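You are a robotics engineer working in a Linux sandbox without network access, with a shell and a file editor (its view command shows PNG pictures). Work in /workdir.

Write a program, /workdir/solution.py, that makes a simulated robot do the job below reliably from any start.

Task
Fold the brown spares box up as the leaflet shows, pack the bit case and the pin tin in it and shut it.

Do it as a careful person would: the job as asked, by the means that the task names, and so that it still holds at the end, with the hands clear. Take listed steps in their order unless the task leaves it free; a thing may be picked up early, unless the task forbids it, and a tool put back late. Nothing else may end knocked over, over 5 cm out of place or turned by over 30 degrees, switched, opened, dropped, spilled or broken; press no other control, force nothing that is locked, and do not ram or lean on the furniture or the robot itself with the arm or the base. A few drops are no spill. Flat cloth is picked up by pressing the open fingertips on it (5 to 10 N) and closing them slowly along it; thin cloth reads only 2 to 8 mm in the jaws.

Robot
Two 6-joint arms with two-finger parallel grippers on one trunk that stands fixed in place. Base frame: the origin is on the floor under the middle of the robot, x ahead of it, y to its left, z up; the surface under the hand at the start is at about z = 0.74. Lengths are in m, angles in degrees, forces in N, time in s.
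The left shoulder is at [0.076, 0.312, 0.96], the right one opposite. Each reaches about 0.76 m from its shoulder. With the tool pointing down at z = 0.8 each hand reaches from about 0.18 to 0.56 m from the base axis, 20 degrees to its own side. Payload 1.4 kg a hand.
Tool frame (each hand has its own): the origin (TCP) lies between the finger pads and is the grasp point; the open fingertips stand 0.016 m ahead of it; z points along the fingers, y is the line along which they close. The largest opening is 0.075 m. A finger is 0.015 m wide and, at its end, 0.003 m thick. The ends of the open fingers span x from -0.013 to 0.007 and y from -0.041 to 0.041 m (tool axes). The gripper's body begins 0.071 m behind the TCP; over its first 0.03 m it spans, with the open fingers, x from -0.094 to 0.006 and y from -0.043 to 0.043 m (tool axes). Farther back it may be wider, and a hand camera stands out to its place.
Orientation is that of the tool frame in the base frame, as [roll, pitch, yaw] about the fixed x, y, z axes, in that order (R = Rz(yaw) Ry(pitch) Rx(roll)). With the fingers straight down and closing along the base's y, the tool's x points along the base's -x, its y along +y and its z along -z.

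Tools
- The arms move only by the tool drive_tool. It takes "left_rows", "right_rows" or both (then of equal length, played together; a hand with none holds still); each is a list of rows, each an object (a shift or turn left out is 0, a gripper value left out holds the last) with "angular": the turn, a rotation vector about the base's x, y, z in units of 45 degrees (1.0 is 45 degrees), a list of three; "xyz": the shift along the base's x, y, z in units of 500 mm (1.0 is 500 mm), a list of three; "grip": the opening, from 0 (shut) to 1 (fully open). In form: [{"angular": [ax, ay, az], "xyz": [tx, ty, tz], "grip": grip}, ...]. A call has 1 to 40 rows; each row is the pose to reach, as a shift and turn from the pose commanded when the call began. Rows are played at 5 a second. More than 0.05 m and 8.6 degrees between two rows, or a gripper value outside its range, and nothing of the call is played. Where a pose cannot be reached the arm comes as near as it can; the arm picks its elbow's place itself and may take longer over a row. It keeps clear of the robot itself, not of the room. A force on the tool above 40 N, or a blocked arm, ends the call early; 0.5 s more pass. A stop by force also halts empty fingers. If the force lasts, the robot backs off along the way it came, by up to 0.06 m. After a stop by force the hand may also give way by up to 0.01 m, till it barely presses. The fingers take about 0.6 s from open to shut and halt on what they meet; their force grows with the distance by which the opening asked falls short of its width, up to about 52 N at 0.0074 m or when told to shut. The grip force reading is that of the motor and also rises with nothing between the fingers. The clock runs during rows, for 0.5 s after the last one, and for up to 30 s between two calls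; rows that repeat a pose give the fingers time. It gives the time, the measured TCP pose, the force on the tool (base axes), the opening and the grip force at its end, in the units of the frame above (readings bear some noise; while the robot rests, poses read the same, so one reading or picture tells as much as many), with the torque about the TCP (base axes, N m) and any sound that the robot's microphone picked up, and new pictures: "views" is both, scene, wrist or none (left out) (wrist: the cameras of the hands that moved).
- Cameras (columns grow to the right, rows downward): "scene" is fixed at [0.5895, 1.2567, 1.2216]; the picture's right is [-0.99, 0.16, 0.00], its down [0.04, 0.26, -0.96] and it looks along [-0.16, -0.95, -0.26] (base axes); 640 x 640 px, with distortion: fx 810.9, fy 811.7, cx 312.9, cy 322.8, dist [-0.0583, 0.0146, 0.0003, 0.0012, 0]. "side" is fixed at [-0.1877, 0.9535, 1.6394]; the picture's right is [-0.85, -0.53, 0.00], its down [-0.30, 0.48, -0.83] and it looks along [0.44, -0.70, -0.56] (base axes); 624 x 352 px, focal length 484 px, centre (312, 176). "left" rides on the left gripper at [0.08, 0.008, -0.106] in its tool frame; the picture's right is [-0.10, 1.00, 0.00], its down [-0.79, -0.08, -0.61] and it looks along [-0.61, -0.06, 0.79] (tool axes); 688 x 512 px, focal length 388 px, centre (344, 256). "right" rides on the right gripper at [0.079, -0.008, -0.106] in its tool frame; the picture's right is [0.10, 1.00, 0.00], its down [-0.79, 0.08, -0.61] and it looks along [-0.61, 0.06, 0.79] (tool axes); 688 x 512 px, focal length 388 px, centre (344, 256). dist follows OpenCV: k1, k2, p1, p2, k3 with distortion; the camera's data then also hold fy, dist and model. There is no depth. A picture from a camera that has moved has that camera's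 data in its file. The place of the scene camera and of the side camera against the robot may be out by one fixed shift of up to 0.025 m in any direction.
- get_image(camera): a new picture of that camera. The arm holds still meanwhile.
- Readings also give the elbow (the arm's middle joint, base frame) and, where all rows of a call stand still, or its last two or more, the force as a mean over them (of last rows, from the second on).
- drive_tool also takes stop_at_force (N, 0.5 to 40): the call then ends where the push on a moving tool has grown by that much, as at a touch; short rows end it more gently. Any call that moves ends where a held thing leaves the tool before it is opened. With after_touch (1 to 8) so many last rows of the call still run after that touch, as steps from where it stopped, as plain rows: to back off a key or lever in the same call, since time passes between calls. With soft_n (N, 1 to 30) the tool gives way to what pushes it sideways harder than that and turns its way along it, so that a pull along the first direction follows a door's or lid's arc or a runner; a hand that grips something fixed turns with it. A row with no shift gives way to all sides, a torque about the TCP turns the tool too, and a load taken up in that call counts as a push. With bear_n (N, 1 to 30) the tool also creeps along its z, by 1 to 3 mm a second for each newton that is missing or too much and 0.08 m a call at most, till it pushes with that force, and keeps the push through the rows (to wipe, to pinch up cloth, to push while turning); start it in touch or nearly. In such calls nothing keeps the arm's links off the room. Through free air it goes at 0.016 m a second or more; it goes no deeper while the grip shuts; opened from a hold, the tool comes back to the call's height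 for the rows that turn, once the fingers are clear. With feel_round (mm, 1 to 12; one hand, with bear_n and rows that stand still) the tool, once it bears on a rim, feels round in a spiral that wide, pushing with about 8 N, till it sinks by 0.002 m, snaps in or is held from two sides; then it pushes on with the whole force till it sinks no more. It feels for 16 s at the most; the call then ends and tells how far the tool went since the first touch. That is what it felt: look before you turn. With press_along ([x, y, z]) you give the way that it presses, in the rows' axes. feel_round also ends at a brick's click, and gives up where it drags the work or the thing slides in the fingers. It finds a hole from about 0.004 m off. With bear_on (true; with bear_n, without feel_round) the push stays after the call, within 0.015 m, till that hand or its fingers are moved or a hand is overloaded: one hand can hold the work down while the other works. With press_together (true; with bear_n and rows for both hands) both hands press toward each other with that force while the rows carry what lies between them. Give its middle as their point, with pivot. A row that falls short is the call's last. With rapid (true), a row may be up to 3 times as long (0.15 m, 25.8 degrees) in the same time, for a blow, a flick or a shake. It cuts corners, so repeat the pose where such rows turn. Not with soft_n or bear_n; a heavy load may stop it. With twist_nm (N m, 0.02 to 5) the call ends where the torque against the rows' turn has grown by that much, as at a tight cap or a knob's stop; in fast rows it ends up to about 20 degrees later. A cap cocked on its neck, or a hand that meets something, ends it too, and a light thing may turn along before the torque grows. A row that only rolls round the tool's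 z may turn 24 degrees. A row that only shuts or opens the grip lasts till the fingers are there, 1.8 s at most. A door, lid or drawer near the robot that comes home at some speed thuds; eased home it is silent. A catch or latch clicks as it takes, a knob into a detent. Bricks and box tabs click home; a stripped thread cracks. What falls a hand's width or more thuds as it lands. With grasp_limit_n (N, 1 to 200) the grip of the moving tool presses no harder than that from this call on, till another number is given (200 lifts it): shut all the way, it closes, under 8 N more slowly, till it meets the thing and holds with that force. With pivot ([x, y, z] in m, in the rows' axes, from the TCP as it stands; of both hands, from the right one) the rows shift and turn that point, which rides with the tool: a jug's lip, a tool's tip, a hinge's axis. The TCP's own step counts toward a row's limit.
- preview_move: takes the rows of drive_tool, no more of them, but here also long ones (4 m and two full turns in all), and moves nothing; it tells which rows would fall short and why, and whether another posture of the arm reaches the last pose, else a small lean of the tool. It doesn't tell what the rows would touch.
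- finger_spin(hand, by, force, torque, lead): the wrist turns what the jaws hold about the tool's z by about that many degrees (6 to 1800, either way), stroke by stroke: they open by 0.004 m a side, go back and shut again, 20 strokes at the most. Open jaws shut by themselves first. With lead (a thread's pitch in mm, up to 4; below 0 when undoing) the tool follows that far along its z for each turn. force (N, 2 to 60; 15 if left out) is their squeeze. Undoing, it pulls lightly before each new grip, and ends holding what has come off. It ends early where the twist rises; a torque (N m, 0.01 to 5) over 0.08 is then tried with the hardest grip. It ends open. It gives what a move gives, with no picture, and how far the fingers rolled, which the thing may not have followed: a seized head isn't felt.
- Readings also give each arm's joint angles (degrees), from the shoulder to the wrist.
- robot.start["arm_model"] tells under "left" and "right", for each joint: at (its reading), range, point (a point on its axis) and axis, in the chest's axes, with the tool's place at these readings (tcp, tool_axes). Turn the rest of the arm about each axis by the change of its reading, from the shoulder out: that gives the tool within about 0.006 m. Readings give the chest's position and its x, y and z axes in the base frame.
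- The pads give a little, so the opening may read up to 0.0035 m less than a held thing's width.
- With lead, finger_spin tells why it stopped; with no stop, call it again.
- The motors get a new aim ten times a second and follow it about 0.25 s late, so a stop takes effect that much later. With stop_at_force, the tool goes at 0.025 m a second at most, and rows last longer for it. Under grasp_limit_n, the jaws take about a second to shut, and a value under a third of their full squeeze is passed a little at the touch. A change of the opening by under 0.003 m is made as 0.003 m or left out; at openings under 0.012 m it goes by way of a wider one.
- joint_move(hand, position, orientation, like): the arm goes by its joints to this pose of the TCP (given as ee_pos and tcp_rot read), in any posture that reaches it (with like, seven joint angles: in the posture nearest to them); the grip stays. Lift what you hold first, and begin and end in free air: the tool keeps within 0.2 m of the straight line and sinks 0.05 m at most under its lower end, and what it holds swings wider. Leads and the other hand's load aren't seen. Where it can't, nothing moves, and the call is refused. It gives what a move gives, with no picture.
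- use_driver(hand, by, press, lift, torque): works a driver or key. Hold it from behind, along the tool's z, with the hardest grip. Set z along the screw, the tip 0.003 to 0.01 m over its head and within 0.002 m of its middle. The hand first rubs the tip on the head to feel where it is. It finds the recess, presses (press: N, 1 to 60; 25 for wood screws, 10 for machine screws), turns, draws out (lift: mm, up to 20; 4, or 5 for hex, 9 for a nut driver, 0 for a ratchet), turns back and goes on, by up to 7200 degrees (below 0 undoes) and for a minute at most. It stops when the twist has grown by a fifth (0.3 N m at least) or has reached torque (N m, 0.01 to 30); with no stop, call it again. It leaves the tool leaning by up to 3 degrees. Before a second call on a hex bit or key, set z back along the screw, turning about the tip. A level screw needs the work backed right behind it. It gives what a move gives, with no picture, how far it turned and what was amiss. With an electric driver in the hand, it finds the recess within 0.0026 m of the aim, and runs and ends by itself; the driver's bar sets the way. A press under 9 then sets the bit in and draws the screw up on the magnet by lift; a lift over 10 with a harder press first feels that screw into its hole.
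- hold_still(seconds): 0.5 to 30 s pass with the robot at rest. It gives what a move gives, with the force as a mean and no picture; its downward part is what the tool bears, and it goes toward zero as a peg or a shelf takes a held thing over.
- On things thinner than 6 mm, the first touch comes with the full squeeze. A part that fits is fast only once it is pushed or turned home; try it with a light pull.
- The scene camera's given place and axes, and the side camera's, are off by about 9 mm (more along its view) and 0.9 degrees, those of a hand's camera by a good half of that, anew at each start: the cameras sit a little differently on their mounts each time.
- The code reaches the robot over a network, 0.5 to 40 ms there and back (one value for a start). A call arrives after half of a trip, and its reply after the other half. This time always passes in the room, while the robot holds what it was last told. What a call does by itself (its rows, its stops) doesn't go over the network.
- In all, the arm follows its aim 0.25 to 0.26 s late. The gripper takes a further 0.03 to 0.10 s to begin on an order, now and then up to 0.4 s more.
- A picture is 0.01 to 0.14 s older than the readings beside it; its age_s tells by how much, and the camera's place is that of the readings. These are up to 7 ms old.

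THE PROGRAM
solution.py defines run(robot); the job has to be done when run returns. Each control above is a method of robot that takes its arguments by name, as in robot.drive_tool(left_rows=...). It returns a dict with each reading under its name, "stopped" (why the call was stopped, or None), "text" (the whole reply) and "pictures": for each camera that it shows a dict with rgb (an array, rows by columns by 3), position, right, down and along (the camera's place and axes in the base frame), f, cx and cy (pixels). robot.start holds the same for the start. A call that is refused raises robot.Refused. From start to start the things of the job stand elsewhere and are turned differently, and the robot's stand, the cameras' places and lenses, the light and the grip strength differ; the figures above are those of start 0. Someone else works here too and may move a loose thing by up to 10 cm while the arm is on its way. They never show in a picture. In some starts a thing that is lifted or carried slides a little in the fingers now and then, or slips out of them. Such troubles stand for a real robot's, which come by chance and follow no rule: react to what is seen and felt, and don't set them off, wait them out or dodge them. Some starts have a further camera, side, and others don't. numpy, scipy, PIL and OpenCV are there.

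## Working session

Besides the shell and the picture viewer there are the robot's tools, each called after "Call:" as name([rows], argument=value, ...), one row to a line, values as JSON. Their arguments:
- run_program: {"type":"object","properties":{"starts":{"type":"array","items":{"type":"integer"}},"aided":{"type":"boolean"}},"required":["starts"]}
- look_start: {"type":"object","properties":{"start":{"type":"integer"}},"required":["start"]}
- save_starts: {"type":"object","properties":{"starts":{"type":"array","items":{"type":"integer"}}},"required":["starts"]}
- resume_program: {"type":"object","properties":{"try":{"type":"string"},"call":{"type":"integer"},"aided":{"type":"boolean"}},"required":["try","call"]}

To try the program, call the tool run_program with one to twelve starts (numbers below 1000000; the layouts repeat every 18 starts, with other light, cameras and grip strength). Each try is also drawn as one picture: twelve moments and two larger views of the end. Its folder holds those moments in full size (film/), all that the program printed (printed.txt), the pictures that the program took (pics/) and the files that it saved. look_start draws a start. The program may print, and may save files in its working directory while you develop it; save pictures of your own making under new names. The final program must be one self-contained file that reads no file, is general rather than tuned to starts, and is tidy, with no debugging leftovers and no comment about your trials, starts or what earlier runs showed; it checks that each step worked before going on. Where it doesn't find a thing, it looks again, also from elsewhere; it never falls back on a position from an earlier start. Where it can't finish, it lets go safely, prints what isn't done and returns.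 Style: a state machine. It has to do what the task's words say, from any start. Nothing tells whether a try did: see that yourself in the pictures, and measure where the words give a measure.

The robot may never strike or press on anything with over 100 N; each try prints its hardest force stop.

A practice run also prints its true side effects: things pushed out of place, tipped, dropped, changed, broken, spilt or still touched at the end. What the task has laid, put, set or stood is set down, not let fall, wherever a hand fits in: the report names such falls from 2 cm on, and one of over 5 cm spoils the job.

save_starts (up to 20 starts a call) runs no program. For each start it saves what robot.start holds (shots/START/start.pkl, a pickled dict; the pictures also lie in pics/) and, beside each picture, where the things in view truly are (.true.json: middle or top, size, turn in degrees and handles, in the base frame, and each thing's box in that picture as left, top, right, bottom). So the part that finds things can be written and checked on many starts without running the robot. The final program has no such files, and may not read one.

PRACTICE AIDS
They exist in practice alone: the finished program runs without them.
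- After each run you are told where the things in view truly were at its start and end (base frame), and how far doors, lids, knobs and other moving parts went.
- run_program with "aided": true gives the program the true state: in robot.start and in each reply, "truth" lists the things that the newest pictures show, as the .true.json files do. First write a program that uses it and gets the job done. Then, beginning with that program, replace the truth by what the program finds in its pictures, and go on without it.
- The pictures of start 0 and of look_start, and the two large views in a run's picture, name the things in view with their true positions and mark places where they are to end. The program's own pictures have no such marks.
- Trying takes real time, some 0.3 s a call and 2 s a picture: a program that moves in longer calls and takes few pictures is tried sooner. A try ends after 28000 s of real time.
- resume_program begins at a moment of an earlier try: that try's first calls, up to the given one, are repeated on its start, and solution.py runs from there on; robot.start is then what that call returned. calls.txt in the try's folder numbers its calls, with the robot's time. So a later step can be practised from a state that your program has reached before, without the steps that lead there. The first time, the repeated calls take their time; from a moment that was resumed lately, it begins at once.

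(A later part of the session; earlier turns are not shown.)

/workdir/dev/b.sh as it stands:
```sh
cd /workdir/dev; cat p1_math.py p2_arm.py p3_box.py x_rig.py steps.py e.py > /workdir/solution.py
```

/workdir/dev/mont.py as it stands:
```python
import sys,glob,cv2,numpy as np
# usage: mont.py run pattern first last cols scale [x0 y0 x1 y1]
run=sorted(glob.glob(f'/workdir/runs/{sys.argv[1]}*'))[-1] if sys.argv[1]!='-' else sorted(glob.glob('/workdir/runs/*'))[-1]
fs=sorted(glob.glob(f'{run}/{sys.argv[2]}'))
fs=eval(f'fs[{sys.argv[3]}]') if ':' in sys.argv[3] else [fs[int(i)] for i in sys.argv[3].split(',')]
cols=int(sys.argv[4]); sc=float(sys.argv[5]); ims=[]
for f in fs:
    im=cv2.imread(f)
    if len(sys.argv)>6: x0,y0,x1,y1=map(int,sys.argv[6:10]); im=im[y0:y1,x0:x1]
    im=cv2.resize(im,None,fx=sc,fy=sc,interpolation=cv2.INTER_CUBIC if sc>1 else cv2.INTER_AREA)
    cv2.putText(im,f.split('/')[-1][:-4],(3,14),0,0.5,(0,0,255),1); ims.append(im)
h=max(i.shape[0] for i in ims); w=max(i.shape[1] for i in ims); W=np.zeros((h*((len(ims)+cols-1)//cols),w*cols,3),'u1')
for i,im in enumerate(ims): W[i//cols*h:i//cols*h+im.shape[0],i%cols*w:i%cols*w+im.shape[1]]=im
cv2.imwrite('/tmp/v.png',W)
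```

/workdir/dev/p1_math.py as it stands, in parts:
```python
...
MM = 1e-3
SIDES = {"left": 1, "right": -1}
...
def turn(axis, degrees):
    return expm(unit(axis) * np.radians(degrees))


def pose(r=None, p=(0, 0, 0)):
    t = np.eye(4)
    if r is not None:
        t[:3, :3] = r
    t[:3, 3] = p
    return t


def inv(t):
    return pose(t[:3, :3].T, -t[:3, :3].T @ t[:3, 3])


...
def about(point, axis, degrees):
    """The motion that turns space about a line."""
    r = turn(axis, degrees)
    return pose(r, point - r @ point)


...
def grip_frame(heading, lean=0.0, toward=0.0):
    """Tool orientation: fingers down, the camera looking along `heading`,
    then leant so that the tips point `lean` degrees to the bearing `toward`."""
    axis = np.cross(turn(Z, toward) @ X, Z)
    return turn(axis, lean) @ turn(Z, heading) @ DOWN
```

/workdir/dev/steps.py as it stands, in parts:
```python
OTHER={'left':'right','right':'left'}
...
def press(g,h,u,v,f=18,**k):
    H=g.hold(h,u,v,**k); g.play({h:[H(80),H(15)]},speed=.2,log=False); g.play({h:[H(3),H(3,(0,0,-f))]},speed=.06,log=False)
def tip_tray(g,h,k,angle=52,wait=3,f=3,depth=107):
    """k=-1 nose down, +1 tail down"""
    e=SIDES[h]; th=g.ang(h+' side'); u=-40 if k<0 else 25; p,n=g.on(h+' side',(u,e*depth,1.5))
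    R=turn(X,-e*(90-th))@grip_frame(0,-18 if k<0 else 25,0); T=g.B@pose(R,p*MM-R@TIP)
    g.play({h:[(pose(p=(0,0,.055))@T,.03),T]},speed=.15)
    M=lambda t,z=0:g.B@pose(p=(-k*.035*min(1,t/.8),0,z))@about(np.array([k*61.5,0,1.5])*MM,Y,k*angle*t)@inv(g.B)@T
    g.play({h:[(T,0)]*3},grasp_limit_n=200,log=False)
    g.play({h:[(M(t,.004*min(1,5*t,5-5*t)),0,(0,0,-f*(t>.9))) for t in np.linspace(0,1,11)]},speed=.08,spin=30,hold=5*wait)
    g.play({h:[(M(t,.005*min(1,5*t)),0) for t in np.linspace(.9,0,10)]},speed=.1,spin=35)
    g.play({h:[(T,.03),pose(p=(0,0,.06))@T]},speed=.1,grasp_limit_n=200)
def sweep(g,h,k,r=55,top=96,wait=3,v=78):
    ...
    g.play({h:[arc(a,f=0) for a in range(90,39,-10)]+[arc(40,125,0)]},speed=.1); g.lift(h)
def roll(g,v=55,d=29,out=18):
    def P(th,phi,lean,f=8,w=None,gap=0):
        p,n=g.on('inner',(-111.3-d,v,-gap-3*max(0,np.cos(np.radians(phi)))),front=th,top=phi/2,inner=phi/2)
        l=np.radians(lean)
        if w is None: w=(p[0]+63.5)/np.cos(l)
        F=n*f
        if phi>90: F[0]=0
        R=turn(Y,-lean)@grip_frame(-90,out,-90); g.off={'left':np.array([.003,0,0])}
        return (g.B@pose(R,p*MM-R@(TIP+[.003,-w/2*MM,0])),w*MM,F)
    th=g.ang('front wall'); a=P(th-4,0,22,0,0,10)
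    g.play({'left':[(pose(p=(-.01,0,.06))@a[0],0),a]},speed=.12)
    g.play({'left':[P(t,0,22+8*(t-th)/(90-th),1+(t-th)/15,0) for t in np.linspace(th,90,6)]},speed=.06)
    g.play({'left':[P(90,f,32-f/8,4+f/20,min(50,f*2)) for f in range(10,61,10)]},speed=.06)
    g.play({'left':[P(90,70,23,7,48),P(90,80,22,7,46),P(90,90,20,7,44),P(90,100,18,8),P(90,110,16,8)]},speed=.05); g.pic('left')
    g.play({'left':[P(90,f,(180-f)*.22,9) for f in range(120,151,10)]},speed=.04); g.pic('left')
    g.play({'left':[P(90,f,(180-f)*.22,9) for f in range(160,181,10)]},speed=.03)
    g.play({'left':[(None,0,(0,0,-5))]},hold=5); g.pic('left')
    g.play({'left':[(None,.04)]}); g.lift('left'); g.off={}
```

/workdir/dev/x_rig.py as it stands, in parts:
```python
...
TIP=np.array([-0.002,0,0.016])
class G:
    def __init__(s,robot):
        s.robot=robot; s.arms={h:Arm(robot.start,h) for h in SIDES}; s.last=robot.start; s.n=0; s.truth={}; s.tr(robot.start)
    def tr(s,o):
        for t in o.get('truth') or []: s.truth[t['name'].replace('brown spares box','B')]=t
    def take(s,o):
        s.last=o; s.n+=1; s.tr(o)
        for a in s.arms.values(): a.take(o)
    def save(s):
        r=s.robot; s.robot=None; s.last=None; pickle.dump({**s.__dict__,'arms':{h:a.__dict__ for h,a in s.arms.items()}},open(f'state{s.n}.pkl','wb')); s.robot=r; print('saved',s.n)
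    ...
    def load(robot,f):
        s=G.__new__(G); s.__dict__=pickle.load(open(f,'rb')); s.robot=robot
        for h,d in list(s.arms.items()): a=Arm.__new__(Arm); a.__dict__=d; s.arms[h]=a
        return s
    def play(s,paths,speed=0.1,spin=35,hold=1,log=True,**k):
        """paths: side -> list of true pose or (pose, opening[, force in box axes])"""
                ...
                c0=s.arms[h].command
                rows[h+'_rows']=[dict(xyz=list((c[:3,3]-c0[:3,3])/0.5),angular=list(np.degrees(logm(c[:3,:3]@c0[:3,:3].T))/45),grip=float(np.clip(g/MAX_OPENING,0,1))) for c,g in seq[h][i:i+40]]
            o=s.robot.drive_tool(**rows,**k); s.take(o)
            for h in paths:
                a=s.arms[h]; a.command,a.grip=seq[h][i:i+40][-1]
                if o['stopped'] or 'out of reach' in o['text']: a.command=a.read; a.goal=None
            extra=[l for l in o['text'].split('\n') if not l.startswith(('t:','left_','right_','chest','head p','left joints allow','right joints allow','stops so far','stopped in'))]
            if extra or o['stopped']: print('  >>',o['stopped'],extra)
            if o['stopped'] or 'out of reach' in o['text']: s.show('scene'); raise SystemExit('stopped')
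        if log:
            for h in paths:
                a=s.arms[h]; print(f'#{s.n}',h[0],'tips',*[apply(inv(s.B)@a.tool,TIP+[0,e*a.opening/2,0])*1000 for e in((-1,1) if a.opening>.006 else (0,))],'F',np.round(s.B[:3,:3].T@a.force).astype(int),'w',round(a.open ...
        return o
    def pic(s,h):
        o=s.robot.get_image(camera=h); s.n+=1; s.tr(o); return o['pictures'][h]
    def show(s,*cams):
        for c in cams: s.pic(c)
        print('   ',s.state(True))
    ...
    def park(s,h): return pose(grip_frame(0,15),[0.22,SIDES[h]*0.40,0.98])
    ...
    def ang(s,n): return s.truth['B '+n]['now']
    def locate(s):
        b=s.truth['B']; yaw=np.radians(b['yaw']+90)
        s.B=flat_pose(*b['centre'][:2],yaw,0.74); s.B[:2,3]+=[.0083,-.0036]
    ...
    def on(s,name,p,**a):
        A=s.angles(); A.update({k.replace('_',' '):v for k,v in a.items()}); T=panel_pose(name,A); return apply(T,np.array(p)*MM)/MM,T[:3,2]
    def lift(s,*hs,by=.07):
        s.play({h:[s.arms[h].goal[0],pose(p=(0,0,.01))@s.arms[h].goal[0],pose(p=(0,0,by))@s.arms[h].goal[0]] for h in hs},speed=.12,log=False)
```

Call:
resume_program(try="026_start1", call=121, aided=true)

```text
start 1: the program crashed; ended at 351 s after 22 calls; force stops 1, the hardest at 40 N; side effects: spares is still touched; spares inner is still touched; picture: runs/034_start1/film.png
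truly, at the start (base frame, m): brown spares box middle [0.407, -0.049, 0.741], turned -94.0 degrees; bit case middle [0.448, -0.266, 0.749], turned -175.0 degrees; brown spares box inside top [0.409, -0.049, 0.743], turned -94.0 degrees; pin tin middle [0.47, 0.129, 0.749], turned 23.0 degrees; brown spares box right front ear middle [0.315, -0.157, 0.741], turned to -0.0 degrees (shut 90.0, open 0.0); brown spares box right side middle [0.4, -0.162, 0.741], turned to 0.0 degrees (shut 90.0, open 0.0); brown spares box right back ear middle [0.482, -0.167, 0.741], turned to 0.0 degrees (shut 90.0, open 0.0); brown spares box front wall middle [0.324, -0.044, 0.741], turned to -0.0 degrees (shut 90.0, open 0.0); brown spares box wall top middle [0.299, -0.042, 0.741], turned to -0.0 degrees (shut 90.0, open 0.0); brown spares box inner wall middle [0.275, -0.041, 0.741], turned to 0.0 degrees (shut 90.0, open 0.0); brown spares box back wall middle [0.49, -0.055, 0.741], turned to -0.0 degrees (shut 90.0, open 0.0); brown spares box right lid wing middle [0.564, -0.162, 0.741], turned to 0.0 degrees (shut 90.0, open 0.0); brown spares box left front ear middle [0.329, 0.069, 0.741], turned to -0.0 degrees (shut 90.0, open 0.0); brown spares box lid middle [0.568, -0.06, 0.741], turned to -0.0 degrees (shut 90.0, open 0.0); brown spares box left side middle [0.414, 0.064, 0.741], turned to 0.0 degrees (shut 90.0, open 0.0); box leaflet middle [0.533, -0.546, 0.873], turned -94.0 degrees
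truly, at the end (base frame, m): brown spares box middle [0.414, 0.063, 0.742], turned -92.0 degrees; bit case middle [0.448, -0.266, 0.749], turned -175.0 degrees; brown spares box inside top [0.416, 0.063, 0.743], turned -92.0 degrees; pin tin middle [0.29, 0.331, 0.749], turned 0.0 degrees; brown spares box right front ear middle [0.354, -0.01, 0.772], turned to 91.6 degrees (shut 90.0, open 0.0); brown spares box right side middle [0.411, -0.037, 0.762], turned to 66.6 degrees (shut 90.0, open 0.0); brown spares box inner wall middle [0.32, 0.066, 0.805], turned to 1.6 degrees (shut 90.0, open 0.0); brown spares box left front ear middle [0.357, 0.138, 0.771], turned to 86.8 degrees (shut 90.0, open 0.0); brown spares box wall top middle [0.331, 0.066, 0.783], turned to 1.6 degrees (shut 90.0, open 0.0); brown spares box front wall middle [0.342, 0.065, 0.761], turned to 61.8 degrees (shut 90.0, open 0.0); brown spares box right back ear middle [0.473, -0.017, 0.771], turned to 81.9 degrees (shut 90.0, open 0.0); brown spares box left side middle [0.418, 0.161, 0.762], turned to 70.0 degrees (shut 90.0, open 0.0); brown spares box back wall middle [0.497, 0.06, 0.741], turned to 0.2 degrees (shut 90.0, open 0.0); brown spares box left back ear middle [0.478, 0.136, 0.77], turned to 84.1 degrees (shut 90.0, open 0.0); brown spares box right lid wing middle [0.574, -0.046, 0.742], turned to 0.1 degrees (shut 90.0, open 0.0); brown spares box lid middle [0.575, 0.057, 0.742], turned to 0.1 degrees (shut 90.0, open 0.0)
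truly, parts that move: brown spares box right front ear turns from 90 (shut) to 0 (open) degrees: -0 at the start, -0 to 109.5 on the way, 91.6 at the end; brown spares box right side turns from 90 (shut) to 0 (open) degrees: 0 at the start, 0 to 81.8 on the way, 66.6 at the end; brown spares box right back ear turns from 90 (shut) to 0 (open) degrees: 0 at the start, 0 to 82.2 on the way, 81.9 at the end; brown spares box front wall turns from 90 (shut) to 0 (open) degrees: -0 at the start, -0 to 97.4 on the way, 61.8 at the end; brown spares box wall top turns from 90 (shut) to 0 (open) degrees: -0 at the start, -0.2 to 12.1 on the way, 1.6 at the end; brown spares box inner wall turns from 90 (shut) to 0 (open) degrees: 0 at the start, -1.5 to 9.7 on the way, 1.6 at the end; brown spares box back wall turns from 90 (shut) to 0 (open) degrees: -0 at the start, -0.9 to 7.4 on the way, 0.2 at the end; brown spares box right lid wing turns from 90 (shut) to 0 (open) degrees: 0 at the start, 0 to 0.1 on the way, 0.1 at the end
#123 r tips [ -40.3 -108.1   13.7] [-40.3 -78.6  19.9] F [ 0 -1  0] w 30.1 gf 0 dq [ 0 -5 -4  2 -3 -1] lead [ 4  4  4 -4  4  4] 
#125 r tips [-26.6 -92.2  33.2] F [ 0 -1  9] w 2.1 gf 54 dq [ -2 -28 -17 -11  -9   4] lead [ 4 -4  4 -4  4  4] fw=11 lbe=84 lfe=83 rfe=89 rs=82 box [-4.  6. 12.] 9 t11
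#126 r tips [-18.9 -82.5  39.4] F [-1 -2  8] w 2.1 gf 54 dq [ -3 -62 -14 -32 -15 -11] lead [-4  4 -4  4 -4 -4] bw=7 fw=7 rs=74 box [ 9. 20.  8.] 5 t7
#127 r tips [ -40.1 -110.6   72.4] [-40.1 -81.2  78.9] F [0 0 1] w 30.1 gf 0 dq [ -2   4  12 -10  -5  -4] lead [-4 -4 -4  4 -4 -4] fw=6 rfe=85 rs=67 box [ 5. 18.  1.] 4 t0
[382.3  62.4]
saved 128
#132 l tips [-121.7   87.2    0.9] F [-1  7  2] w 0.0 gf 39 dq [-25   3   7  23  30 -20] lead [ 4 -4  4 -4 -4  4] fw=5 box [-1. -1.  0.] 1 t0
#133 l tips [-98.3  84.   39.7] F [-3  5 -1] w 0.0 gf 39 dq [ -3  22  22  93  53 -24] lead [-4 -4  4 -4  4  4] fw=55 box [-2. -2.  1.] 1 t1
#134 l tips [-62.8  80.   55. ] F [-3  3  0] w 0.0 gf 39 dq [-3 13 18 83 -9 -6] lead [ 4 -4  4 -4  4  4] fw=95 iw=2 lfe=110 ls=76 rfe=102 wt=5 box [-1. -2.  0.] 1 t0
#136 l tips [-109.4  124.7   28.9] F [-1  0  1] w 0.0 gf 40 dq [ 5 -1  1 -4 -5  3] lead [-4  4 -4  4  4 -4] fw=47 lfe=84 rfe=90 box [-1. -2.  0.] 1 t0
    fw=47 lbe=84 lfe=84 ls=76 rbe=82 rfe=90 rs=67 box [-1. -2.  0.] 1 t0
saved 138
#139 l tips [-129.8   53.9   44.3] F [-1  1  0] w 0.0 gf 39 dq [ 1 -6  4 -3  2  3] lead [-4  4  4 -4 -4 -4] 
#140 l tips [-55.9  49.9  88.4] F [-3  0  1] w 0.0 gf 40 dq [  9   0   7  25 -17  14] lead [-4  4 -4 -4  4 -4] fw=90 iw=3 lfe=90 wt=4 box [ 2. -0.  0.] -1 t0
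#141 l tips [-35.5  51.6  77.4] [10.2 52.  98.5] F [-8  2 14] w 50.4 gf 0 dq [ 17 -54 -15  28  -5  17] lead [-4  4 -4  4 -4 -4] fw=97 iw=10 lfe=123 ls=73 rfe=110 wt=12 box [ 2. -0.  0.] -1 t0
  >> stopped in row 4 (left hand): the force on the tool passed its limit at 40 N (the readings are from after the stop); the commanded pose is now the measured one []
    fw=62 lbe=84 lfe=87 ls=70 rbe=82 rfe=92 rs=67 box [41. -5.  1.] -7 t0
stopped
```

```bash
cd /workdir; python3 - <<'EOF'
s=open('dev/steps.py').read()
s=s[:s.index('def roll')]
s+='''def roll(g,v=52,d=22,out=16):
    def P(th,phi,lean,F,w=None,gap=0):
        p,n=g.on('inner',(-111.3-d,v,-gap-3*max(0,np.cos(np.radians(phi)))),front=th,top=phi/2,inner=phi/2)
        l=np.radians(lean)
        if w is None: w=(p[0]+63.5)/np.cos(l)
        R=turn(Y,-lean)@grip_frame(-90,out,-90); g.off={'left':np.array([.003,0,0])}
        return (g.B@pose(R,p*MM-R@(TIP+[.003,-w/2*MM,0])),w*MM,(F[0],0,F[1]))
    th=g.ang('front wall'); a=P(th-4,0,24,(0,0),0,12)
    g.play({'left':[(pose(p=(-.01,0,.06))@a[0],0),a]},speed=.12)
    g.play({'left':[P(t,0,24,((t-th)/(88-th)*2.4,0),0) for t in np.linspace(th,88,6)]},speed=.06)
    g.play({'left':[P(88,f,24,(2.6,-f/25),min(45,f*2)) for f in range(10,51,10)]},speed=.06)
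    g.play({'left':[P(88,f,22,(2.2,-f/20),45) for f in range(60,91,10)]},speed=.06);  g.pic('left')
    g.play({'left':[P(90,100,19,(1.5,-6),36),P(90,110,16,(1,-6.5))]},speed=.04); g.pic('left')
    g.play({'left':[P(90,f,(180-f)*.22,(0,-7)) for f in range(120,151,10)]},speed=.04); g.pic('left')
    g.play({'left':[P(90,f,(180-f)*.22,(0,-6)) for f in range(160,181,10)]},speed=.03)
    g.play({'left':[(None,0,(0,0,-5))]},hold=5); g.pic('left')
    g.play({'left':[(None,.04)]}); g.lift('left'); g.off={}
'''
open('dev/steps.py','w').write(s)
s=open('dev/x_rig.py').read()
s=s.replace("s.show('scene'); raise SystemExit('stopped')","s.show(*paths); raise Halt()").replace("class G:","class Halt(Exception): pass\nclass G:")
open('dev/x_rig.py','w').write(s)
EOF
cat > dev/z.py <<'EOF'

_run=run
def run(robot):
    try: _run(robot)
    except Halt: print('HALT')
EOF
sed -i 's/e.py >/e.py z.py >/' dev/b.sh
cat > dev/e.py <<'EOF'
def run(robot):
    g=G.load(robot,'/workdir/runs/034_start1/state138.pkl'); g.locate(); g.dq=False
    roll(g); g.show('scene'); g.save()
EOF
sh dev/b.sh; tail -12 runs/034_start1/calls.txt | cut -c1-100
```

```text
132 329.1 s drive_tool
133 331.4 s drive_tool
134 335.9 s drive_tool
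135 336.0 s get_image
136 338.7 s drive_tool
137 340.4 s drive_tool
138 340.5 s get_image
139 345.0 s drive_tool
140 347.1 s drive_tool
141 349.5 s drive_tool
142 350.7 s drive_tool
143 350.7 s get_image
```

Call:
resume_program(try="034_start1", call=138, aided=true)

```text
start 1: the program ran to its end; ended at 360 s after 15 calls; force stops 0; side effects: spares is still touched; picture: runs/035_start1/film.png
truly, at the start (base frame, m): brown spares box middle [0.407, -0.049, 0.741], turned -94.0 degrees; bit case middle [0.448, -0.266, 0.749], turned -175.0 degrees; brown spares box inside top [0.409, -0.049, 0.743], turned -94.0 degrees; pin tin middle [0.47, 0.129, 0.749], turned 23.0 degrees; brown spares box right front ear middle [0.315, -0.157, 0.741], turned to -0.0 degrees (shut 90.0, open 0.0); brown spares box right side middle [0.4, -0.162, 0.741], turned to 0.0 degrees (shut 90.0, open 0.0); brown spares box right back ear middle [0.482, -0.167, 0.741], turned to 0.0 degrees (shut 90.0, open 0.0); brown spares box front wall middle [0.324, -0.044, 0.741], turned to -0.0 degrees (shut 90.0, open 0.0); brown spares box wall top middle [0.299, -0.042, 0.741], turned to -0.0 degrees (shut 90.0, open 0.0); brown spares box inner wall middle [0.275, -0.041, 0.741], turned to 0.0 degrees (shut 90.0, open 0.0); brown spares box back wall middle [0.49, -0.055, 0.741], turned to -0.0 degrees (shut 90.0, open 0.0); brown spares box right lid wing middle [0.564, -0.162, 0.741], turned to 0.0 degrees (shut 90.0, open 0.0); brown spares box left front ear middle [0.329, 0.069, 0.741], turned to -0.0 degrees (shut 90.0, open 0.0); brown spares box lid middle [0.568, -0.06, 0.741], turned to -0.0 degrees (shut 90.0, open 0.0); brown spares box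 left side middle [0.414, 0.064, 0.741], turned to 0.0 degrees (shut 90.0, open 0.0); box leaflet middle [0.533, -0.546, 0.873], turned -94.0 degrees
truly, at the end (base frame, m): brown spares box middle [0.369, 0.048, 0.741], turned -89.0 degrees; bit case middle [0.448, -0.266, 0.749], turned -175.0 degrees; brown spares box inside top [0.37, 0.048, 0.743], turned -89.0 degrees; pin tin middle [0.29, 0.331, 0.749], turned 0.0 degrees; brown spares box right side middle [0.37, -0.048, 0.763], turned to 77.7 degrees (shut 90.0, open 0.0); brown spares box right back ear middle [0.431, -0.024, 0.767], turned to 82.2 degrees (shut 90.0, open 0.0); brown spares box right front ear middle [0.311, -0.023, 0.768], turned to 88.6 degrees (shut 90.0, open 0.0); brown spares box left front ear middle [0.298, 0.119, 0.769], turned to 67.1 degrees (shut 90.0, open 0.0); brown spares box back wall middle [0.452, 0.049, 0.741], turned to 0.2 degrees (shut 90.0, open 0.0); brown spares box left side middle [0.367, 0.145, 0.762], turned to 75.1 degrees (shut 90.0, open 0.0); brown spares box front wall middle [0.287, 0.046, 0.749], turned to 20.8 degrees (shut 90.0, open 0.0); brown spares box wall top middle [0.263, 0.046, 0.758], turned to 0.7 degrees (shut 90.0, open 0.0); brown spares box inner wall middle [0.241, 0.045, 0.767], turned to 0.9 degrees (shut 90.0, open 0.0); brown spares box left back ear middle [0.428, 0.122, 0.768], turned to 84.6 degrees (shut 90.0, open 0.0); brown spares box right lid wing middle [0.534, -0.052, 0.742], turned to 0.1 degrees (shut 90.0, open 0.0); brown spares box lid middle [0.53, 0.051, 0.742], turned to -0.1 degrees (shut 90.0, open 0.0)
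truly, parts that move: brown spares box right front ear turns from 90 (shut) to 0 (open) degrees: -0 at the start, -0 to 89.5 on the way, 88.6 at the end; brown spares box right side turns from 90 (shut) to 0 (open) degrees: 0 at the start, 0 to 78.3 on the way, 77.7 at the end; brown spares box right back ear turns from 90 (shut) to 0 (open) degrees: 0 at the start, 0 to 82.2 on the way, 82.2 at the end; brown spares box front wall turns from 90 (shut) to 0 (open) degrees: -0 at the start, -0 to 49.2 on the way, 20.8 at the end; brown spares box wall top turns from 90 (shut) to 0 (open) degrees: -0 at the start, -0.2 to 1.5 on the way, 0.7 at the end; brown spares box inner wall turns from 90 (shut) to 0 (open) degrees: 0 at the start, 0 to 1.4 on the way, 0.9 at the end; brown spares box back wall turns from 90 (shut) to 0 (open) degrees: -0 at the start, -0.4 to 0.2 on the way, 0.2 at the end; brown spares box right lid wing turns from 90 (shut) to 0 (open) degrees: 0 at the start, 0 to 0.1 on the way, 0.1 at the end
#139 l tips [-125.8   49.4   38.9] F [-1  0  0] w 0.0 gf 39 fw=26 lbe=85 ls=78 rfe=89 rs=78 box [ -5. -17.   0.] -4 t0
#140 l tips [-57.1  46.8  80.3] F [-1  1  0] w 0.0 gf 39  box [ -5. -17.   0.] -4 t0
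#141 l tips [-38.   50.   69.5] [ 2.7 50.4 89. ] F [-1  0  0] w 45.1 gf 0  box [ -5. -17.   0.] -4 t0
#142 l tips [-38.1  55.6  46.6] [ 3.9 55.5 63. ] F [0 0 0] w 45.1 gf 0  box [ -5. -17.   0.] -4 t0
#144 l tips [-48.2  61.9  30.7] [-18.9  61.7  37.6] F [0 0 0] w 30.1 gf 0 lfe=80 box [ -5. -17.   0.] -4 t0
#146 l tips [-53.7  59.8  20.7] [-32.7  59.8  22.3] F [0 0 3] w 21.0 gf 0 lfe=64 ls=79 box [ -5. -17.   0.] -4 t0
#148 l tips [-56.7  56.7  15.1] [-46.6  56.7  14.9] F [-2  1  1] w 10.1 gf 0 fw=25 lfe=60 ls=78 box [ -5. -16.   0.] -4 t0
#149 l tips [-52.   55.9  14.9] F [0 0 0] w 0.0 gf 42 lfe=67 box [ -5. -16.   0.] -4 t0
#151 l tips [-68.1  50.4  20.4] [-27.8  50.6  20. ] F [0 0 0] w 40.3 gf 0 fw=21 lfe=52 ls=76 box [ -5. -16.   0.] -4 t0
    fw=21 lbe=85 lfe=67 ls=75 rbe=82 rfe=89 rs=78 box [ -5. -16.   0.] -4 t0
saved 153
```

```bash
cd /workdir; python3 - <<'EOF'
s=open('dev/steps.py').read()
s+='''def hook(g,h,k,r=35,edge=93,top=50,roll=20,lat=4):
    e=SIDES[h]; off=np.array([.003,e*.0375,0]); g.off={h:off}
    def P(a,v,z=0,F=(0,0,0)):
        t=np.radians(a); p=np.array((k*(61.5+r*np.cos(t)+3*np.sin(t)),e*v,z+1.5+r*np.sin(t)-1.5*np.cos(t)-4*np.sin(t))); R=turn(X,-e*roll)@grip_frame(0,-4)
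        return (g.B@pose(R,p*MM-R@(TIP+off)),.075,F)
    def arc(a):
        t=np.radians(a); F=.0046*(min(a,15)+.35*max(0,a-15))/r*1000
        return P(a,edge-1,0,(-k*F*np.sin(t),-e*lat,F*np.cos(t)))
    g.play({h:[P(0,edge+9,70),P(0,edge+9,12)]},speed=.15,log=False)
    g.play({h:[P(0,edge+8,1),P(0,edge+8,1,(0,0,-3))]},speed=.04)
    g.play({h:[P(0,edge+2,1,(0,-e*2,-2)),P(0,edge,1,(0,-e*(lat+2),-2))]},speed=.02)
    g.play({h:[arc(a) for a in (3,8,14,20)]},speed=.03)
    g.play({h:[arc(a) for a in np.linspace(26,top,5)]},speed=.05,hold=5)
    g.play({h:[P(top-10,edge+2),P(top-15,edge+22),P(top-15,edge+25,50)]},speed=.08); g.off={}
'''
open('dev/steps.py','w').write(s)
EOF
cat > dev/e.py <<'EOF'
def run(robot):
    g=G.load(robot,'/workdir/runs/026_start1/state121.pkl'); g.pic('right'); g.locate()
    press(g,'right',5,-68,24,lean=28); g.locate()
    hook(g,'left',-1); g.locate()
    if g.ang('front wall')<5: return
    sweep(g,'left',-1); g.show('scene'); g.locate(); g.save()
    roll(g); g.show('scene'); g.save()
EOF
sh dev/b.sh
```

```text
(no output)
```

Call:
resume_program(try="026_start1", call=121, aided=true)

```text
start 1: the program ran to its end; ended at 318 s after 9 calls; force stops 0; side effects: spares is still touched; picture: runs/036_start1/film.png
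truly, at the start (base frame, m): brown spares box middle [0.407, -0.049, 0.741], turned -94.0 degrees; bit case middle [0.448, -0.266, 0.749], turned -175.0 degrees; brown spares box inside top [0.409, -0.049, 0.743], turned -94.0 degrees; pin tin middle [0.47, 0.129, 0.749], turned 23.0 degrees; brown spares box right front ear middle [0.315, -0.157, 0.741], turned to -0.0 degrees (shut 90.0, open 0.0); brown spares box right side middle [0.4, -0.162, 0.741], turned to 0.0 degrees (shut 90.0, open 0.0); brown spares box right back ear middle [0.482, -0.167, 0.741], turned to 0.0 degrees (shut 90.0, open 0.0); brown spares box front wall middle [0.324, -0.044, 0.741], turned to -0.0 degrees (shut 90.0, open 0.0); brown spares box wall top middle [0.299, -0.042, 0.741], turned to -0.0 degrees (shut 90.0, open 0.0); brown spares box inner wall middle [0.275, -0.041, 0.741], turned to 0.0 degrees (shut 90.0, open 0.0); brown spares box back wall middle [0.49, -0.055, 0.741], turned to -0.0 degrees (shut 90.0, open 0.0); brown spares box right lid wing middle [0.564, -0.162, 0.741], turned to 0.0 degrees (shut 90.0, open 0.0); brown spares box left front ear middle [0.329, 0.069, 0.741], turned to -0.0 degrees (shut 90.0, open 0.0); brown spares box lid middle [0.568, -0.06, 0.741], turned to -0.0 degrees (shut 90.0, open 0.0); brown spares box left side middle [0.414, 0.064, 0.741], turned to 0.0 degrees (shut 90.0, open 0.0); box leaflet middle [0.533, -0.546, 0.873], turned -94.0 degrees
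truly, at the end (base frame, m): brown spares box middle [0.37, 0.048, 0.741], turned -90.0 degrees; bit case middle [0.448, -0.266, 0.749], turned -175.0 degrees; brown spares box inside top [0.372, 0.048, 0.743], turned -90.0 degrees; pin tin middle [0.29, 0.331, 0.749], turned 0.0 degrees; brown spares box right side middle [0.369, -0.051, 0.762], turned to 69.6 degrees (shut 90.0, open 0.0); brown spares box right front ear middle [0.311, -0.025, 0.771], turned to 89.4 degrees (shut 90.0, open 0.0); brown spares box right back ear middle [0.431, -0.029, 0.77], turned to 82.2 degrees (shut 90.0, open 0.0); brown spares box left front ear middle [0.31, 0.121, 0.771], turned to 84.4 degrees (shut 90.0, open 0.0); brown spares box back wall middle [0.453, 0.047, 0.742], turned to 0.3 degrees (shut 90.0, open 0.0); brown spares box front wall middle [0.287, 0.048, 0.742], turned to 0.7 degrees (shut 90.0, open 0.0); brown spares box left side middle [0.371, 0.146, 0.762], turned to 70.5 degrees (shut 90.0, open 0.0); brown spares box wall top middle [0.262, 0.048, 0.742], turned to -0.2 degrees (shut 90.0, open 0.0); brown spares box inner wall middle [0.237, 0.049, 0.743], turned to 0.9 degrees (shut 90.0, open 0.0); brown spares box left back ear middle [0.431, 0.123, 0.77], turned to 84.7 degrees (shut 90.0, open 0.0); brown spares box right lid wing middle [0.533, -0.056, 0.742], turned to 0.0 degrees (shut 90.0, open 0.0); brown spares box lid middle [0.531, 0.047, 0.742], turned to -0.2 degrees (shut 90.0, open 0.0)
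truly, parts that move: brown spares box right front ear turns from 90 (shut) to 0 (open) degrees: -0 at the start, -0 to 89.5 on the way, 89.4 at the end; brown spares box right side turns from 90 (shut) to 0 (open) degrees: 0 at the start, 0 to 78.1 on the way, 69.6 at the end; brown spares box right back ear turns from 90 (shut) to 0 (open) degrees: 0 at the start, 0 to 82.2 on the way, 82.2 at the end; brown spares box front wall turns from 90 (shut) to 0 (open) degrees: -0 at the start, -0 to 0.8 on the way, 0.7 at the end; brown spares box wall top turns from 90 (shut) to 0 (open) degrees: -0 at the start, -0.2 to -0 on the way, -0.2 at the end; brown spares box inner wall turns from 90 (shut) to 0 (open) degrees: 0 at the start, 0 to 0.9 on the way, 0.9 at the end; brown spares box back wall turns from 90 (shut) to 0 (open) degrees: -0 at the start, -0 to 0.3 on the way, 0.3 at the end; brown spares box right lid wing turns from 90 (shut) to 0 (open) degrees: 0 at the start, 0 to 0 on the way, 0 at the end
#126 l tips [-94.9  30.8  25.3] [-95.1 101.3  -0.1] F [1 0 4] w 74.9 gf 0 rs=70
#127 l tips [-93.9  20.7  27. ] [-93.8  90.8   0.5] F [-1  5  0] w 74.9 gf 0 
#128 l tips [-87.9  10.4  43.8] [-87.9  79.4  14.6] F [-2  3  0] w 74.9 gf 0 ls=92
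#129 l tips [-66.6   2.6  63.5] [-65.2  70.7  32.4] F [-1  1 -1] w 74.9 gf 0 lfe=113 ls=87 rfe=89
#130 l tips [-90.9  44.9  94.6] [-90.8 114.9  68. ] F [ 0  0 -1] w 74.9 gf 0 lfe=84 ls=70
```

```bash
cd /workdir; python3 - <<'EOF'
s=open('dev/steps.py').read()
s=s[:s.index('def hook')]
a=s.index("    M=lambda t,z=0:g.B@pose(p=(-k*.035"); b=s.index("    g.play({h:[(T,.03),pose(p=(0,0,.06))@T]}")
s=s[:a]+'''    M=lambda t:g.B@about(np.array([k*61.5,0,1.5])*MM,Y,k*angle*t)@inv(g.B)@T
    g.play({h:[(T,0)]*3},grasp_limit_n=200,log=False)
    g.play({h:[(M(t),0,(0,0,-f)) for t in np.linspace(0,1,8)]},speed=.08,spin=30,hold=5*wait)
    g.play({h:[(M(t),0) for t in np.linspace(.9,0,7)]},speed=.1,spin=35)
'''+s[b:]
s=s.replace("angle=52,wait=3","angle=38,wait=2").replace("-18 if k<0","-19 if k<0")
open('dev/steps.py','w').write(s)
EOF
cat > dev/e.py <<'EOF'
def run(robot):
    g=G.load(robot,'/workdir/runs/026_start1/state121.pkl'); g.pic('right'); g.locate()
    g.play({'left':[g.park('left')]},speed=.2,log=False)
    tip_tray(g,'right',-1); g.pic('right'); g.locate(); print(g.B[:2,3]*1000)
    press(g,'right',5,-62,24,lean=28); g.locate()
    sweep(g,'left',-1); g.show('scene'); g.locate(); g.save()
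    roll(g); g.show('scene'); g.save()
EOF
sh dev/b.sh
```

```text
(no output)
```

Call:
resume_program(try="026_start1", call=121, aided=true)

```text
start 1: the program ran to its end; ended at 324 s after 12 calls; force stops 0; side effects: spares is still touched; picture: runs/037_start1/film.png
truly, at the start (base frame, m): brown spares box middle [0.407, -0.049, 0.741], turned -94.0 degrees; bit case middle [0.448, -0.266, 0.749], turned -175.0 degrees; brown spares box inside top [0.409, -0.049, 0.743], turned -94.0 degrees; pin tin middle [0.47, 0.129, 0.749], turned 23.0 degrees; brown spares box right front ear middle [0.315, -0.157, 0.741], turned to -0.0 degrees (shut 90.0, open 0.0); brown spares box right side middle [0.4, -0.162, 0.741], turned to 0.0 degrees (shut 90.0, open 0.0); brown spares box right back ear middle [0.482, -0.167, 0.741], turned to 0.0 degrees (shut 90.0, open 0.0); brown spares box front wall middle [0.324, -0.044, 0.741], turned to -0.0 degrees (shut 90.0, open 0.0); brown spares box wall top middle [0.299, -0.042, 0.741], turned to -0.0 degrees (shut 90.0, open 0.0); brown spares box inner wall middle [0.275, -0.041, 0.741], turned to 0.0 degrees (shut 90.0, open 0.0); brown spares box back wall middle [0.49, -0.055, 0.741], turned to -0.0 degrees (shut 90.0, open 0.0); brown spares box right lid wing middle [0.564, -0.162, 0.741], turned to 0.0 degrees (shut 90.0, open 0.0); brown spares box left front ear middle [0.329, 0.069, 0.741], turned to -0.0 degrees (shut 90.0, open 0.0); brown spares box lid middle [0.568, -0.06, 0.741], turned to -0.0 degrees (shut 90.0, open 0.0); brown spares box left side middle [0.414, 0.064, 0.741], turned to 0.0 degrees (shut 90.0, open 0.0); box leaflet middle [0.533, -0.546, 0.873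], turned -94.0 degrees
truly, at the end (base frame, m): brown spares box middle [0.356, 0.058, 0.741], turned -84.0 degrees; bit case middle [0.448, -0.266, 0.749], turned -175.0 degrees; brown spares box inside top [0.358, 0.058, 0.743], turned -84.0 degrees; pin tin middle [0.29, 0.331, 0.749], turned 0.0 degrees; brown spares box right side middle [0.365, -0.04, 0.762], turned to 71.4 degrees (shut 90.0, open 0.0); brown spares box right back ear middle [0.424, -0.011, 0.769], turned to 82.0 degrees (shut 90.0, open 0.0); brown spares box right front ear middle [0.304, -0.02, 0.77], turned to 88.9 degrees (shut 90.0, open 0.0); brown spares box back wall middle [0.439, 0.066, 0.741], turned to 0.2 degrees (shut 90.0, open 0.0); brown spares box front wall middle [0.273, 0.05, 0.743], turned to 2.6 degrees (shut 90.0, open 0.0); brown spares box wall top middle [0.248, 0.048, 0.744], turned to 0.9 degrees (shut 90.0, open 0.0); brown spares box inner wall middle [0.224, 0.045, 0.746], turned to 1.1 degrees (shut 90.0, open 0.0); brown spares box left front ear middle [0.288, 0.122, 0.768], turned to 83.3 degrees (shut 90.0, open 0.0); brown spares box left back ear middle [0.409, 0.136, 0.768], turned to 84.2 degrees (shut 90.0, open 0.0); brown spares box right lid wing middle [0.529, -0.028, 0.742], turned to 0.0 degrees (shut 90.0, open 0.0); brown spares box left side middle [0.346, 0.154, 0.763], turned to 77.5 degrees (shut 90.0, open 0.0); brown spares box lid middle [0.516, 0.074, 0.742], turned to -0.2 degrees (shut 90.0, open 0.0)
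truly, parts that move: brown spares box right front ear turns from 90 (shut) to 0 (open) degrees: -0 at the start, -0 to 89.5 on the way, 88.9 at the end; brown spares box right side turns from 90 (shut) to 0 (open) degrees: 0 at the start, 0 to 81.6 on the way, 71.4 at the end; brown spares box right back ear turns from 90 (shut) to 0 (open) degrees: 0 at the start, 0 to 82.2 on the way, 82 at the end; brown spares box front wall turns from 90 (shut) to 0 (open) degrees: -0 at the start, -0 to 8.1 on the way, 2.6 at the end; brown spares box wall top turns from 90 (shut) to 0 (open) degrees: -0 at the start, -0.2 to 1.2 on the way, 0.9 at the end; brown spares box inner wall turns from 90 (shut) to 0 (open) degrees: 0 at the start, 0 to 1.3 on the way, 1.1 at the end; brown spares box back wall turns from 90 (shut) to 0 (open) degrees: -0 at the start, -1.1 to 15.3 on the way, 0.2 at the end; brown spares box right lid wing turns from 90 (shut) to 0 (open) degrees: 0 at the start, 0 to 0 on the way, 0 at the end
#124 r tips [ -39.9 -108.2   13.6] [-40.  -78.7  19.7] F [ 0 -1  0] w 30.1 gf 0 
#126 r tips [ -61.8 -100.8   20.5] F [1 0 1] w 2.1 gf 54 fw=8 lbe=84 lfe=83 rfe=89 rs=82 box [-35.  -6.  12.] 6 t10
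#127 r tips [-33.6 -88.1  39.5] F [-1 -1  6] w 2.1 gf 54 bw=15 fw=4 rs=75 box [-10.  10.  17.] 6 t15
#128 r tips [ -39.5 -110.8   72.8] [-39.4 -81.4  79.2] F [-2 -1  0] w 30.1 gf 0 fw=3 rs=71 box [-13.  10.   0.] 6 t0
[364.3  54.4]
  >> None ["left hand out of reach, approached as far as the arm can: row 6 (row 6: the arm would meet the robot's body; short by 0.013 m and 2.0 degrees)"]
    fw=3 lbe=84 lfe=83 ls=78 rbe=82 rfe=89 rs=71
HALT
```

```bash
cd /workdir; python3 - <<'EOF'
s=open('dev/steps.py').read()
a=s.index('def tip_tray'); b=s.index('def roll')
s=s[:a]+'''def sweep(g,h,k,r=55,top=94,wait=3,edge=89):
    e=SIDES[h]; o=OTHER[h]; v=edge-8
    def arc(a,v=v,f=1):
        t=np.radians(a); b=14-6*np.sin(t); F=f*.0046*(min(a,15)+.35*max(0,a-15))/r*1000
        p=np.array((k*(61.5+r*np.cos(t)+b*np.sin(t)),e*v,max(4.5,1.5+r*np.sin(t)-b*np.cos(t)))); R=turn(X,-e*47)@grip_frame(0,-12+(k<0)*25*(1-np.cos(t)))
        return (g.B@pose(R,p*MM-R@TIP),0,(-k*F*np.sin(t),-e*1.5*f,F*np.cos(t)))
    a=arc(0,edge+25,0)[0]
    th=g.ang(o+' side'); p,n=g.on(o+' side',(0,-e*107,1.5))
    R=turn(X,e*(90-th))@grip_frame(0,5,0); T=g.B@pose(R,p*MM-R@TIP)
    up=lambda T,z:pose(p=(0,0,z))@T
    g.play({h:[(up(a,.07),0),up(a,.01)],o:[(up(T,.06),.03),T]},speed=.15,log=False)
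    M=g.B@about(np.array([253 if k<0 else -62,0,0])*MM,Y,5 if k<0 else -10)@about(p*MM,X,e*18)@inv(g.B)
    g.play({o:[(T,0)]*3+[M@T],h:[a]},speed=.05,spin=15,grasp_limit_n=200)
    g.play({h:[arc(0,f=0)]},speed=.06); g.pic(h)
    g.play({o:[up(T,.005)]},speed=.04,spin=15)
    g.play({o:[(None,.03),up(T,.06)]},speed=.08); g.pic(h)
    press(g,o,5,-e*45,24,lean=26); g.pic(h)
    g.play({h:[arc(a) for a in np.linspace(15,60,6)]},speed=.06)
    g.play({h:[arc(a) for a in np.linspace(65,top,5)]},speed=.06,hold=5*wait); g.pic(h)
    g.play({h:[arc(a,f=0) for a in range(90,39,-10)]+[arc(40,125,0)]},speed=.1); g.lift(h)
'''+s[b:]
open('dev/steps.py','w').write(s)
EOF
cat > dev/e.py <<'EOF'
def run(robot):
    g=G.load(robot,'/workdir/runs/026_start1/state121.pkl'); g.pic('right'); g.locate()
    sweep(g,'left',-1); g.show('scene'); g.locate(); g.save()
    if g.ang('front wall')<35: return
    roll(g); g.show('scene'); g.save()
EOF
sh dev/b.sh
```

```text
(no output)
```

Call:
resume_program(try="026_start1", call=121, aided=true)

```text
start 1: the program ran to its end; ended at 329 s after 17 calls; force stops 0; side effects: spares is still touched; picture: runs/038_start1/film.png
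truly, at the start (base frame, m): brown spares box middle [0.407, -0.049, 0.741], turned -94.0 degrees; bit case middle [0.448, -0.266, 0.749], turned -175.0 degrees; brown spares box inside top [0.409, -0.049, 0.743], turned -94.0 degrees; pin tin middle [0.47, 0.129, 0.749], turned 23.0 degrees; brown spares box right front ear middle [0.315, -0.157, 0.741], turned to -0.0 degrees (shut 90.0, open 0.0); brown spares box right side middle [0.4, -0.162, 0.741], turned to 0.0 degrees (shut 90.0, open 0.0); brown spares box right back ear middle [0.482, -0.167, 0.741], turned to 0.0 degrees (shut 90.0, open 0.0); brown spares box front wall middle [0.324, -0.044, 0.741], turned to -0.0 degrees (shut 90.0, open 0.0); brown spares box wall top middle [0.299, -0.042, 0.741], turned to -0.0 degrees (shut 90.0, open 0.0); brown spares box inner wall middle [0.275, -0.041, 0.741], turned to 0.0 degrees (shut 90.0, open 0.0); brown spares box back wall middle [0.49, -0.055, 0.741], turned to -0.0 degrees (shut 90.0, open 0.0); brown spares box right lid wing middle [0.564, -0.162, 0.741], turned to 0.0 degrees (shut 90.0, open 0.0); brown spares box left front ear middle [0.329, 0.069, 0.741], turned to -0.0 degrees (shut 90.0, open 0.0); brown spares box lid middle [0.568, -0.06, 0.741], turned to -0.0 degrees (shut 90.0, open 0.0); brown spares box left side middle [0.414, 0.064, 0.741], turned to 0.0 degrees (shut 90.0, open 0.0); box leaflet middle [0.533, -0.546, 0.873], turned -94.0 degrees
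truly, at the end (base frame, m): brown spares box middle [0.37, 0.041, 0.741], turned -88.0 degrees; bit case middle [0.448, -0.266, 0.749], turned -175.0 degrees; brown spares box inside top [0.371, 0.041, 0.743], turned -88.0 degrees; pin tin middle [0.29, 0.331, 0.749], turned 0.0 degrees; brown spares box right side middle [0.373, -0.055, 0.763], turned to 78.1 degrees (shut 90.0, open 0.0); brown spares box right front ear middle [0.314, -0.03, 0.768], turned to 89.4 degrees (shut 90.0, open 0.0); brown spares box right back ear middle [0.434, -0.029, 0.767], turned to 82.2 degrees (shut 90.0, open 0.0); brown spares box front wall middle [0.287, 0.038, 0.742], turned to 0.1 degrees (shut 90.0, open 0.0); brown spares box back wall middle [0.453, 0.044, 0.741], turned to 0.1 degrees (shut 90.0, open 0.0); brown spares box wall top middle [0.262, 0.037, 0.742], turned to -0.2 degrees (shut 90.0, open 0.0); brown spares box left front ear middle [0.306, 0.109, 0.768], turned to 84.3 degrees (shut 90.0, open 0.0); brown spares box left back ear middle [0.427, 0.116, 0.768], turned to 84.7 degrees (shut 90.0, open 0.0); brown spares box inner wall middle [0.237, 0.036, 0.742], turned to 0.9 degrees (shut 90.0, open 0.0); brown spares box left side middle [0.366, 0.137, 0.763], turned to 77.7 degrees (shut 90.0, open 0.0); brown spares box lid middle [0.531, 0.047, 0.742], turned to 0.2 degrees (shut 90.0, open 0.0); brown spares box right lid wing middle [0.537, -0.055, 0.742], turned to 0.1 degrees (shut 90.0, open 0.0)
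truly, parts that move: brown spares box right front ear turns from 90 (shut) to 0 (open) degrees: -0 at the start, -0 to 89.5 on the way, 89.4 at the end; brown spares box right side turns from 90 (shut) to 0 (open) degrees: 0 at the start, 0 to 83.4 on the way, 78.1 at the end; brown spares box right back ear turns from 90 (shut) to 0 (open) degrees: 0 at the start, 0 to 82.2 on the way, 82.2 at the end; brown spares box front wall turns from 90 (shut) to 0 (open) degrees: -0 at the start, -0 to 0.1 on the way, 0.1 at the end; brown spares box wall top turns from 90 (shut) to 0 (open) degrees: -0 at the start, -0.2 to -0 on the way, -0.2 at the end; brown spares box inner wall turns from 90 (shut) to 0 (open) degrees: 0 at the start, 0 to 0.9 on the way, 0.9 at the end; brown spares box back wall turns from 90 (shut) to 0 (open) degrees: -0 at the start, -0.5 to 0.7 on the way, 0.1 at the end; brown spares box right lid wing turns from 90 (shut) to 0 (open) degrees: 0 at the start, 0 to 0.1 on the way, 0.1 at the end
#124 r tips [  2.2 -97.   36.5] F [ 0  0 -1] w 2.1 gf 54 rs=60 box [ 0.  2. 20.] 1 t5
#124 l tips [-115.7  114.7    4.3] F [-1 -1  1] w 0.0 gf 39  box [ 0.  2. 20.] 1 t5
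#125 l tips [-118.7   82.     3.4] F [ 0  1 -1] w 0.0 gf 39  box [-1.  1. 20.] 1 t5
#127 r tips [ -0.8 -94.9  21.4] F [-1 -1  0] w 2.1 gf 54 rs=83 box [-1. -2. 12.] 0 t5
#128 r tips [  -1.8 -109.5   71.8] [ -1.9 -80.   77.8] F [0 1 0] w 30.1 gf 0 rfe=89 rs=78 box [ 1. -7.  1.] 2 t0
#133 l tips [-81.4  75.7  51.2] F [ 1  1 -1] w 0.0 gf 39  box [ 1. -7.  0.] 2 t0
#134 l tips [-42.5  80.2  65.5] F [-1  0  0] w 0.0 gf 39  box [ 1. -7.  0.] 2 t0
#136 l tips [-109.2  124.4   29.5] F [0 0 1] w 0.0 gf 39  box [ 1. -7.  0.] 2 t0
    lbe=85 lfe=84 ls=78 rbe=82 rfe=89 rs=78 box [ 1. -7.  0.] 2 t0
saved 138
```

```bash
cd /workdir; python3 dev/mont.py - 'pics/*left.png' -4:-1 3 1.4 170 130 520 480
```

```text
(no output)
```

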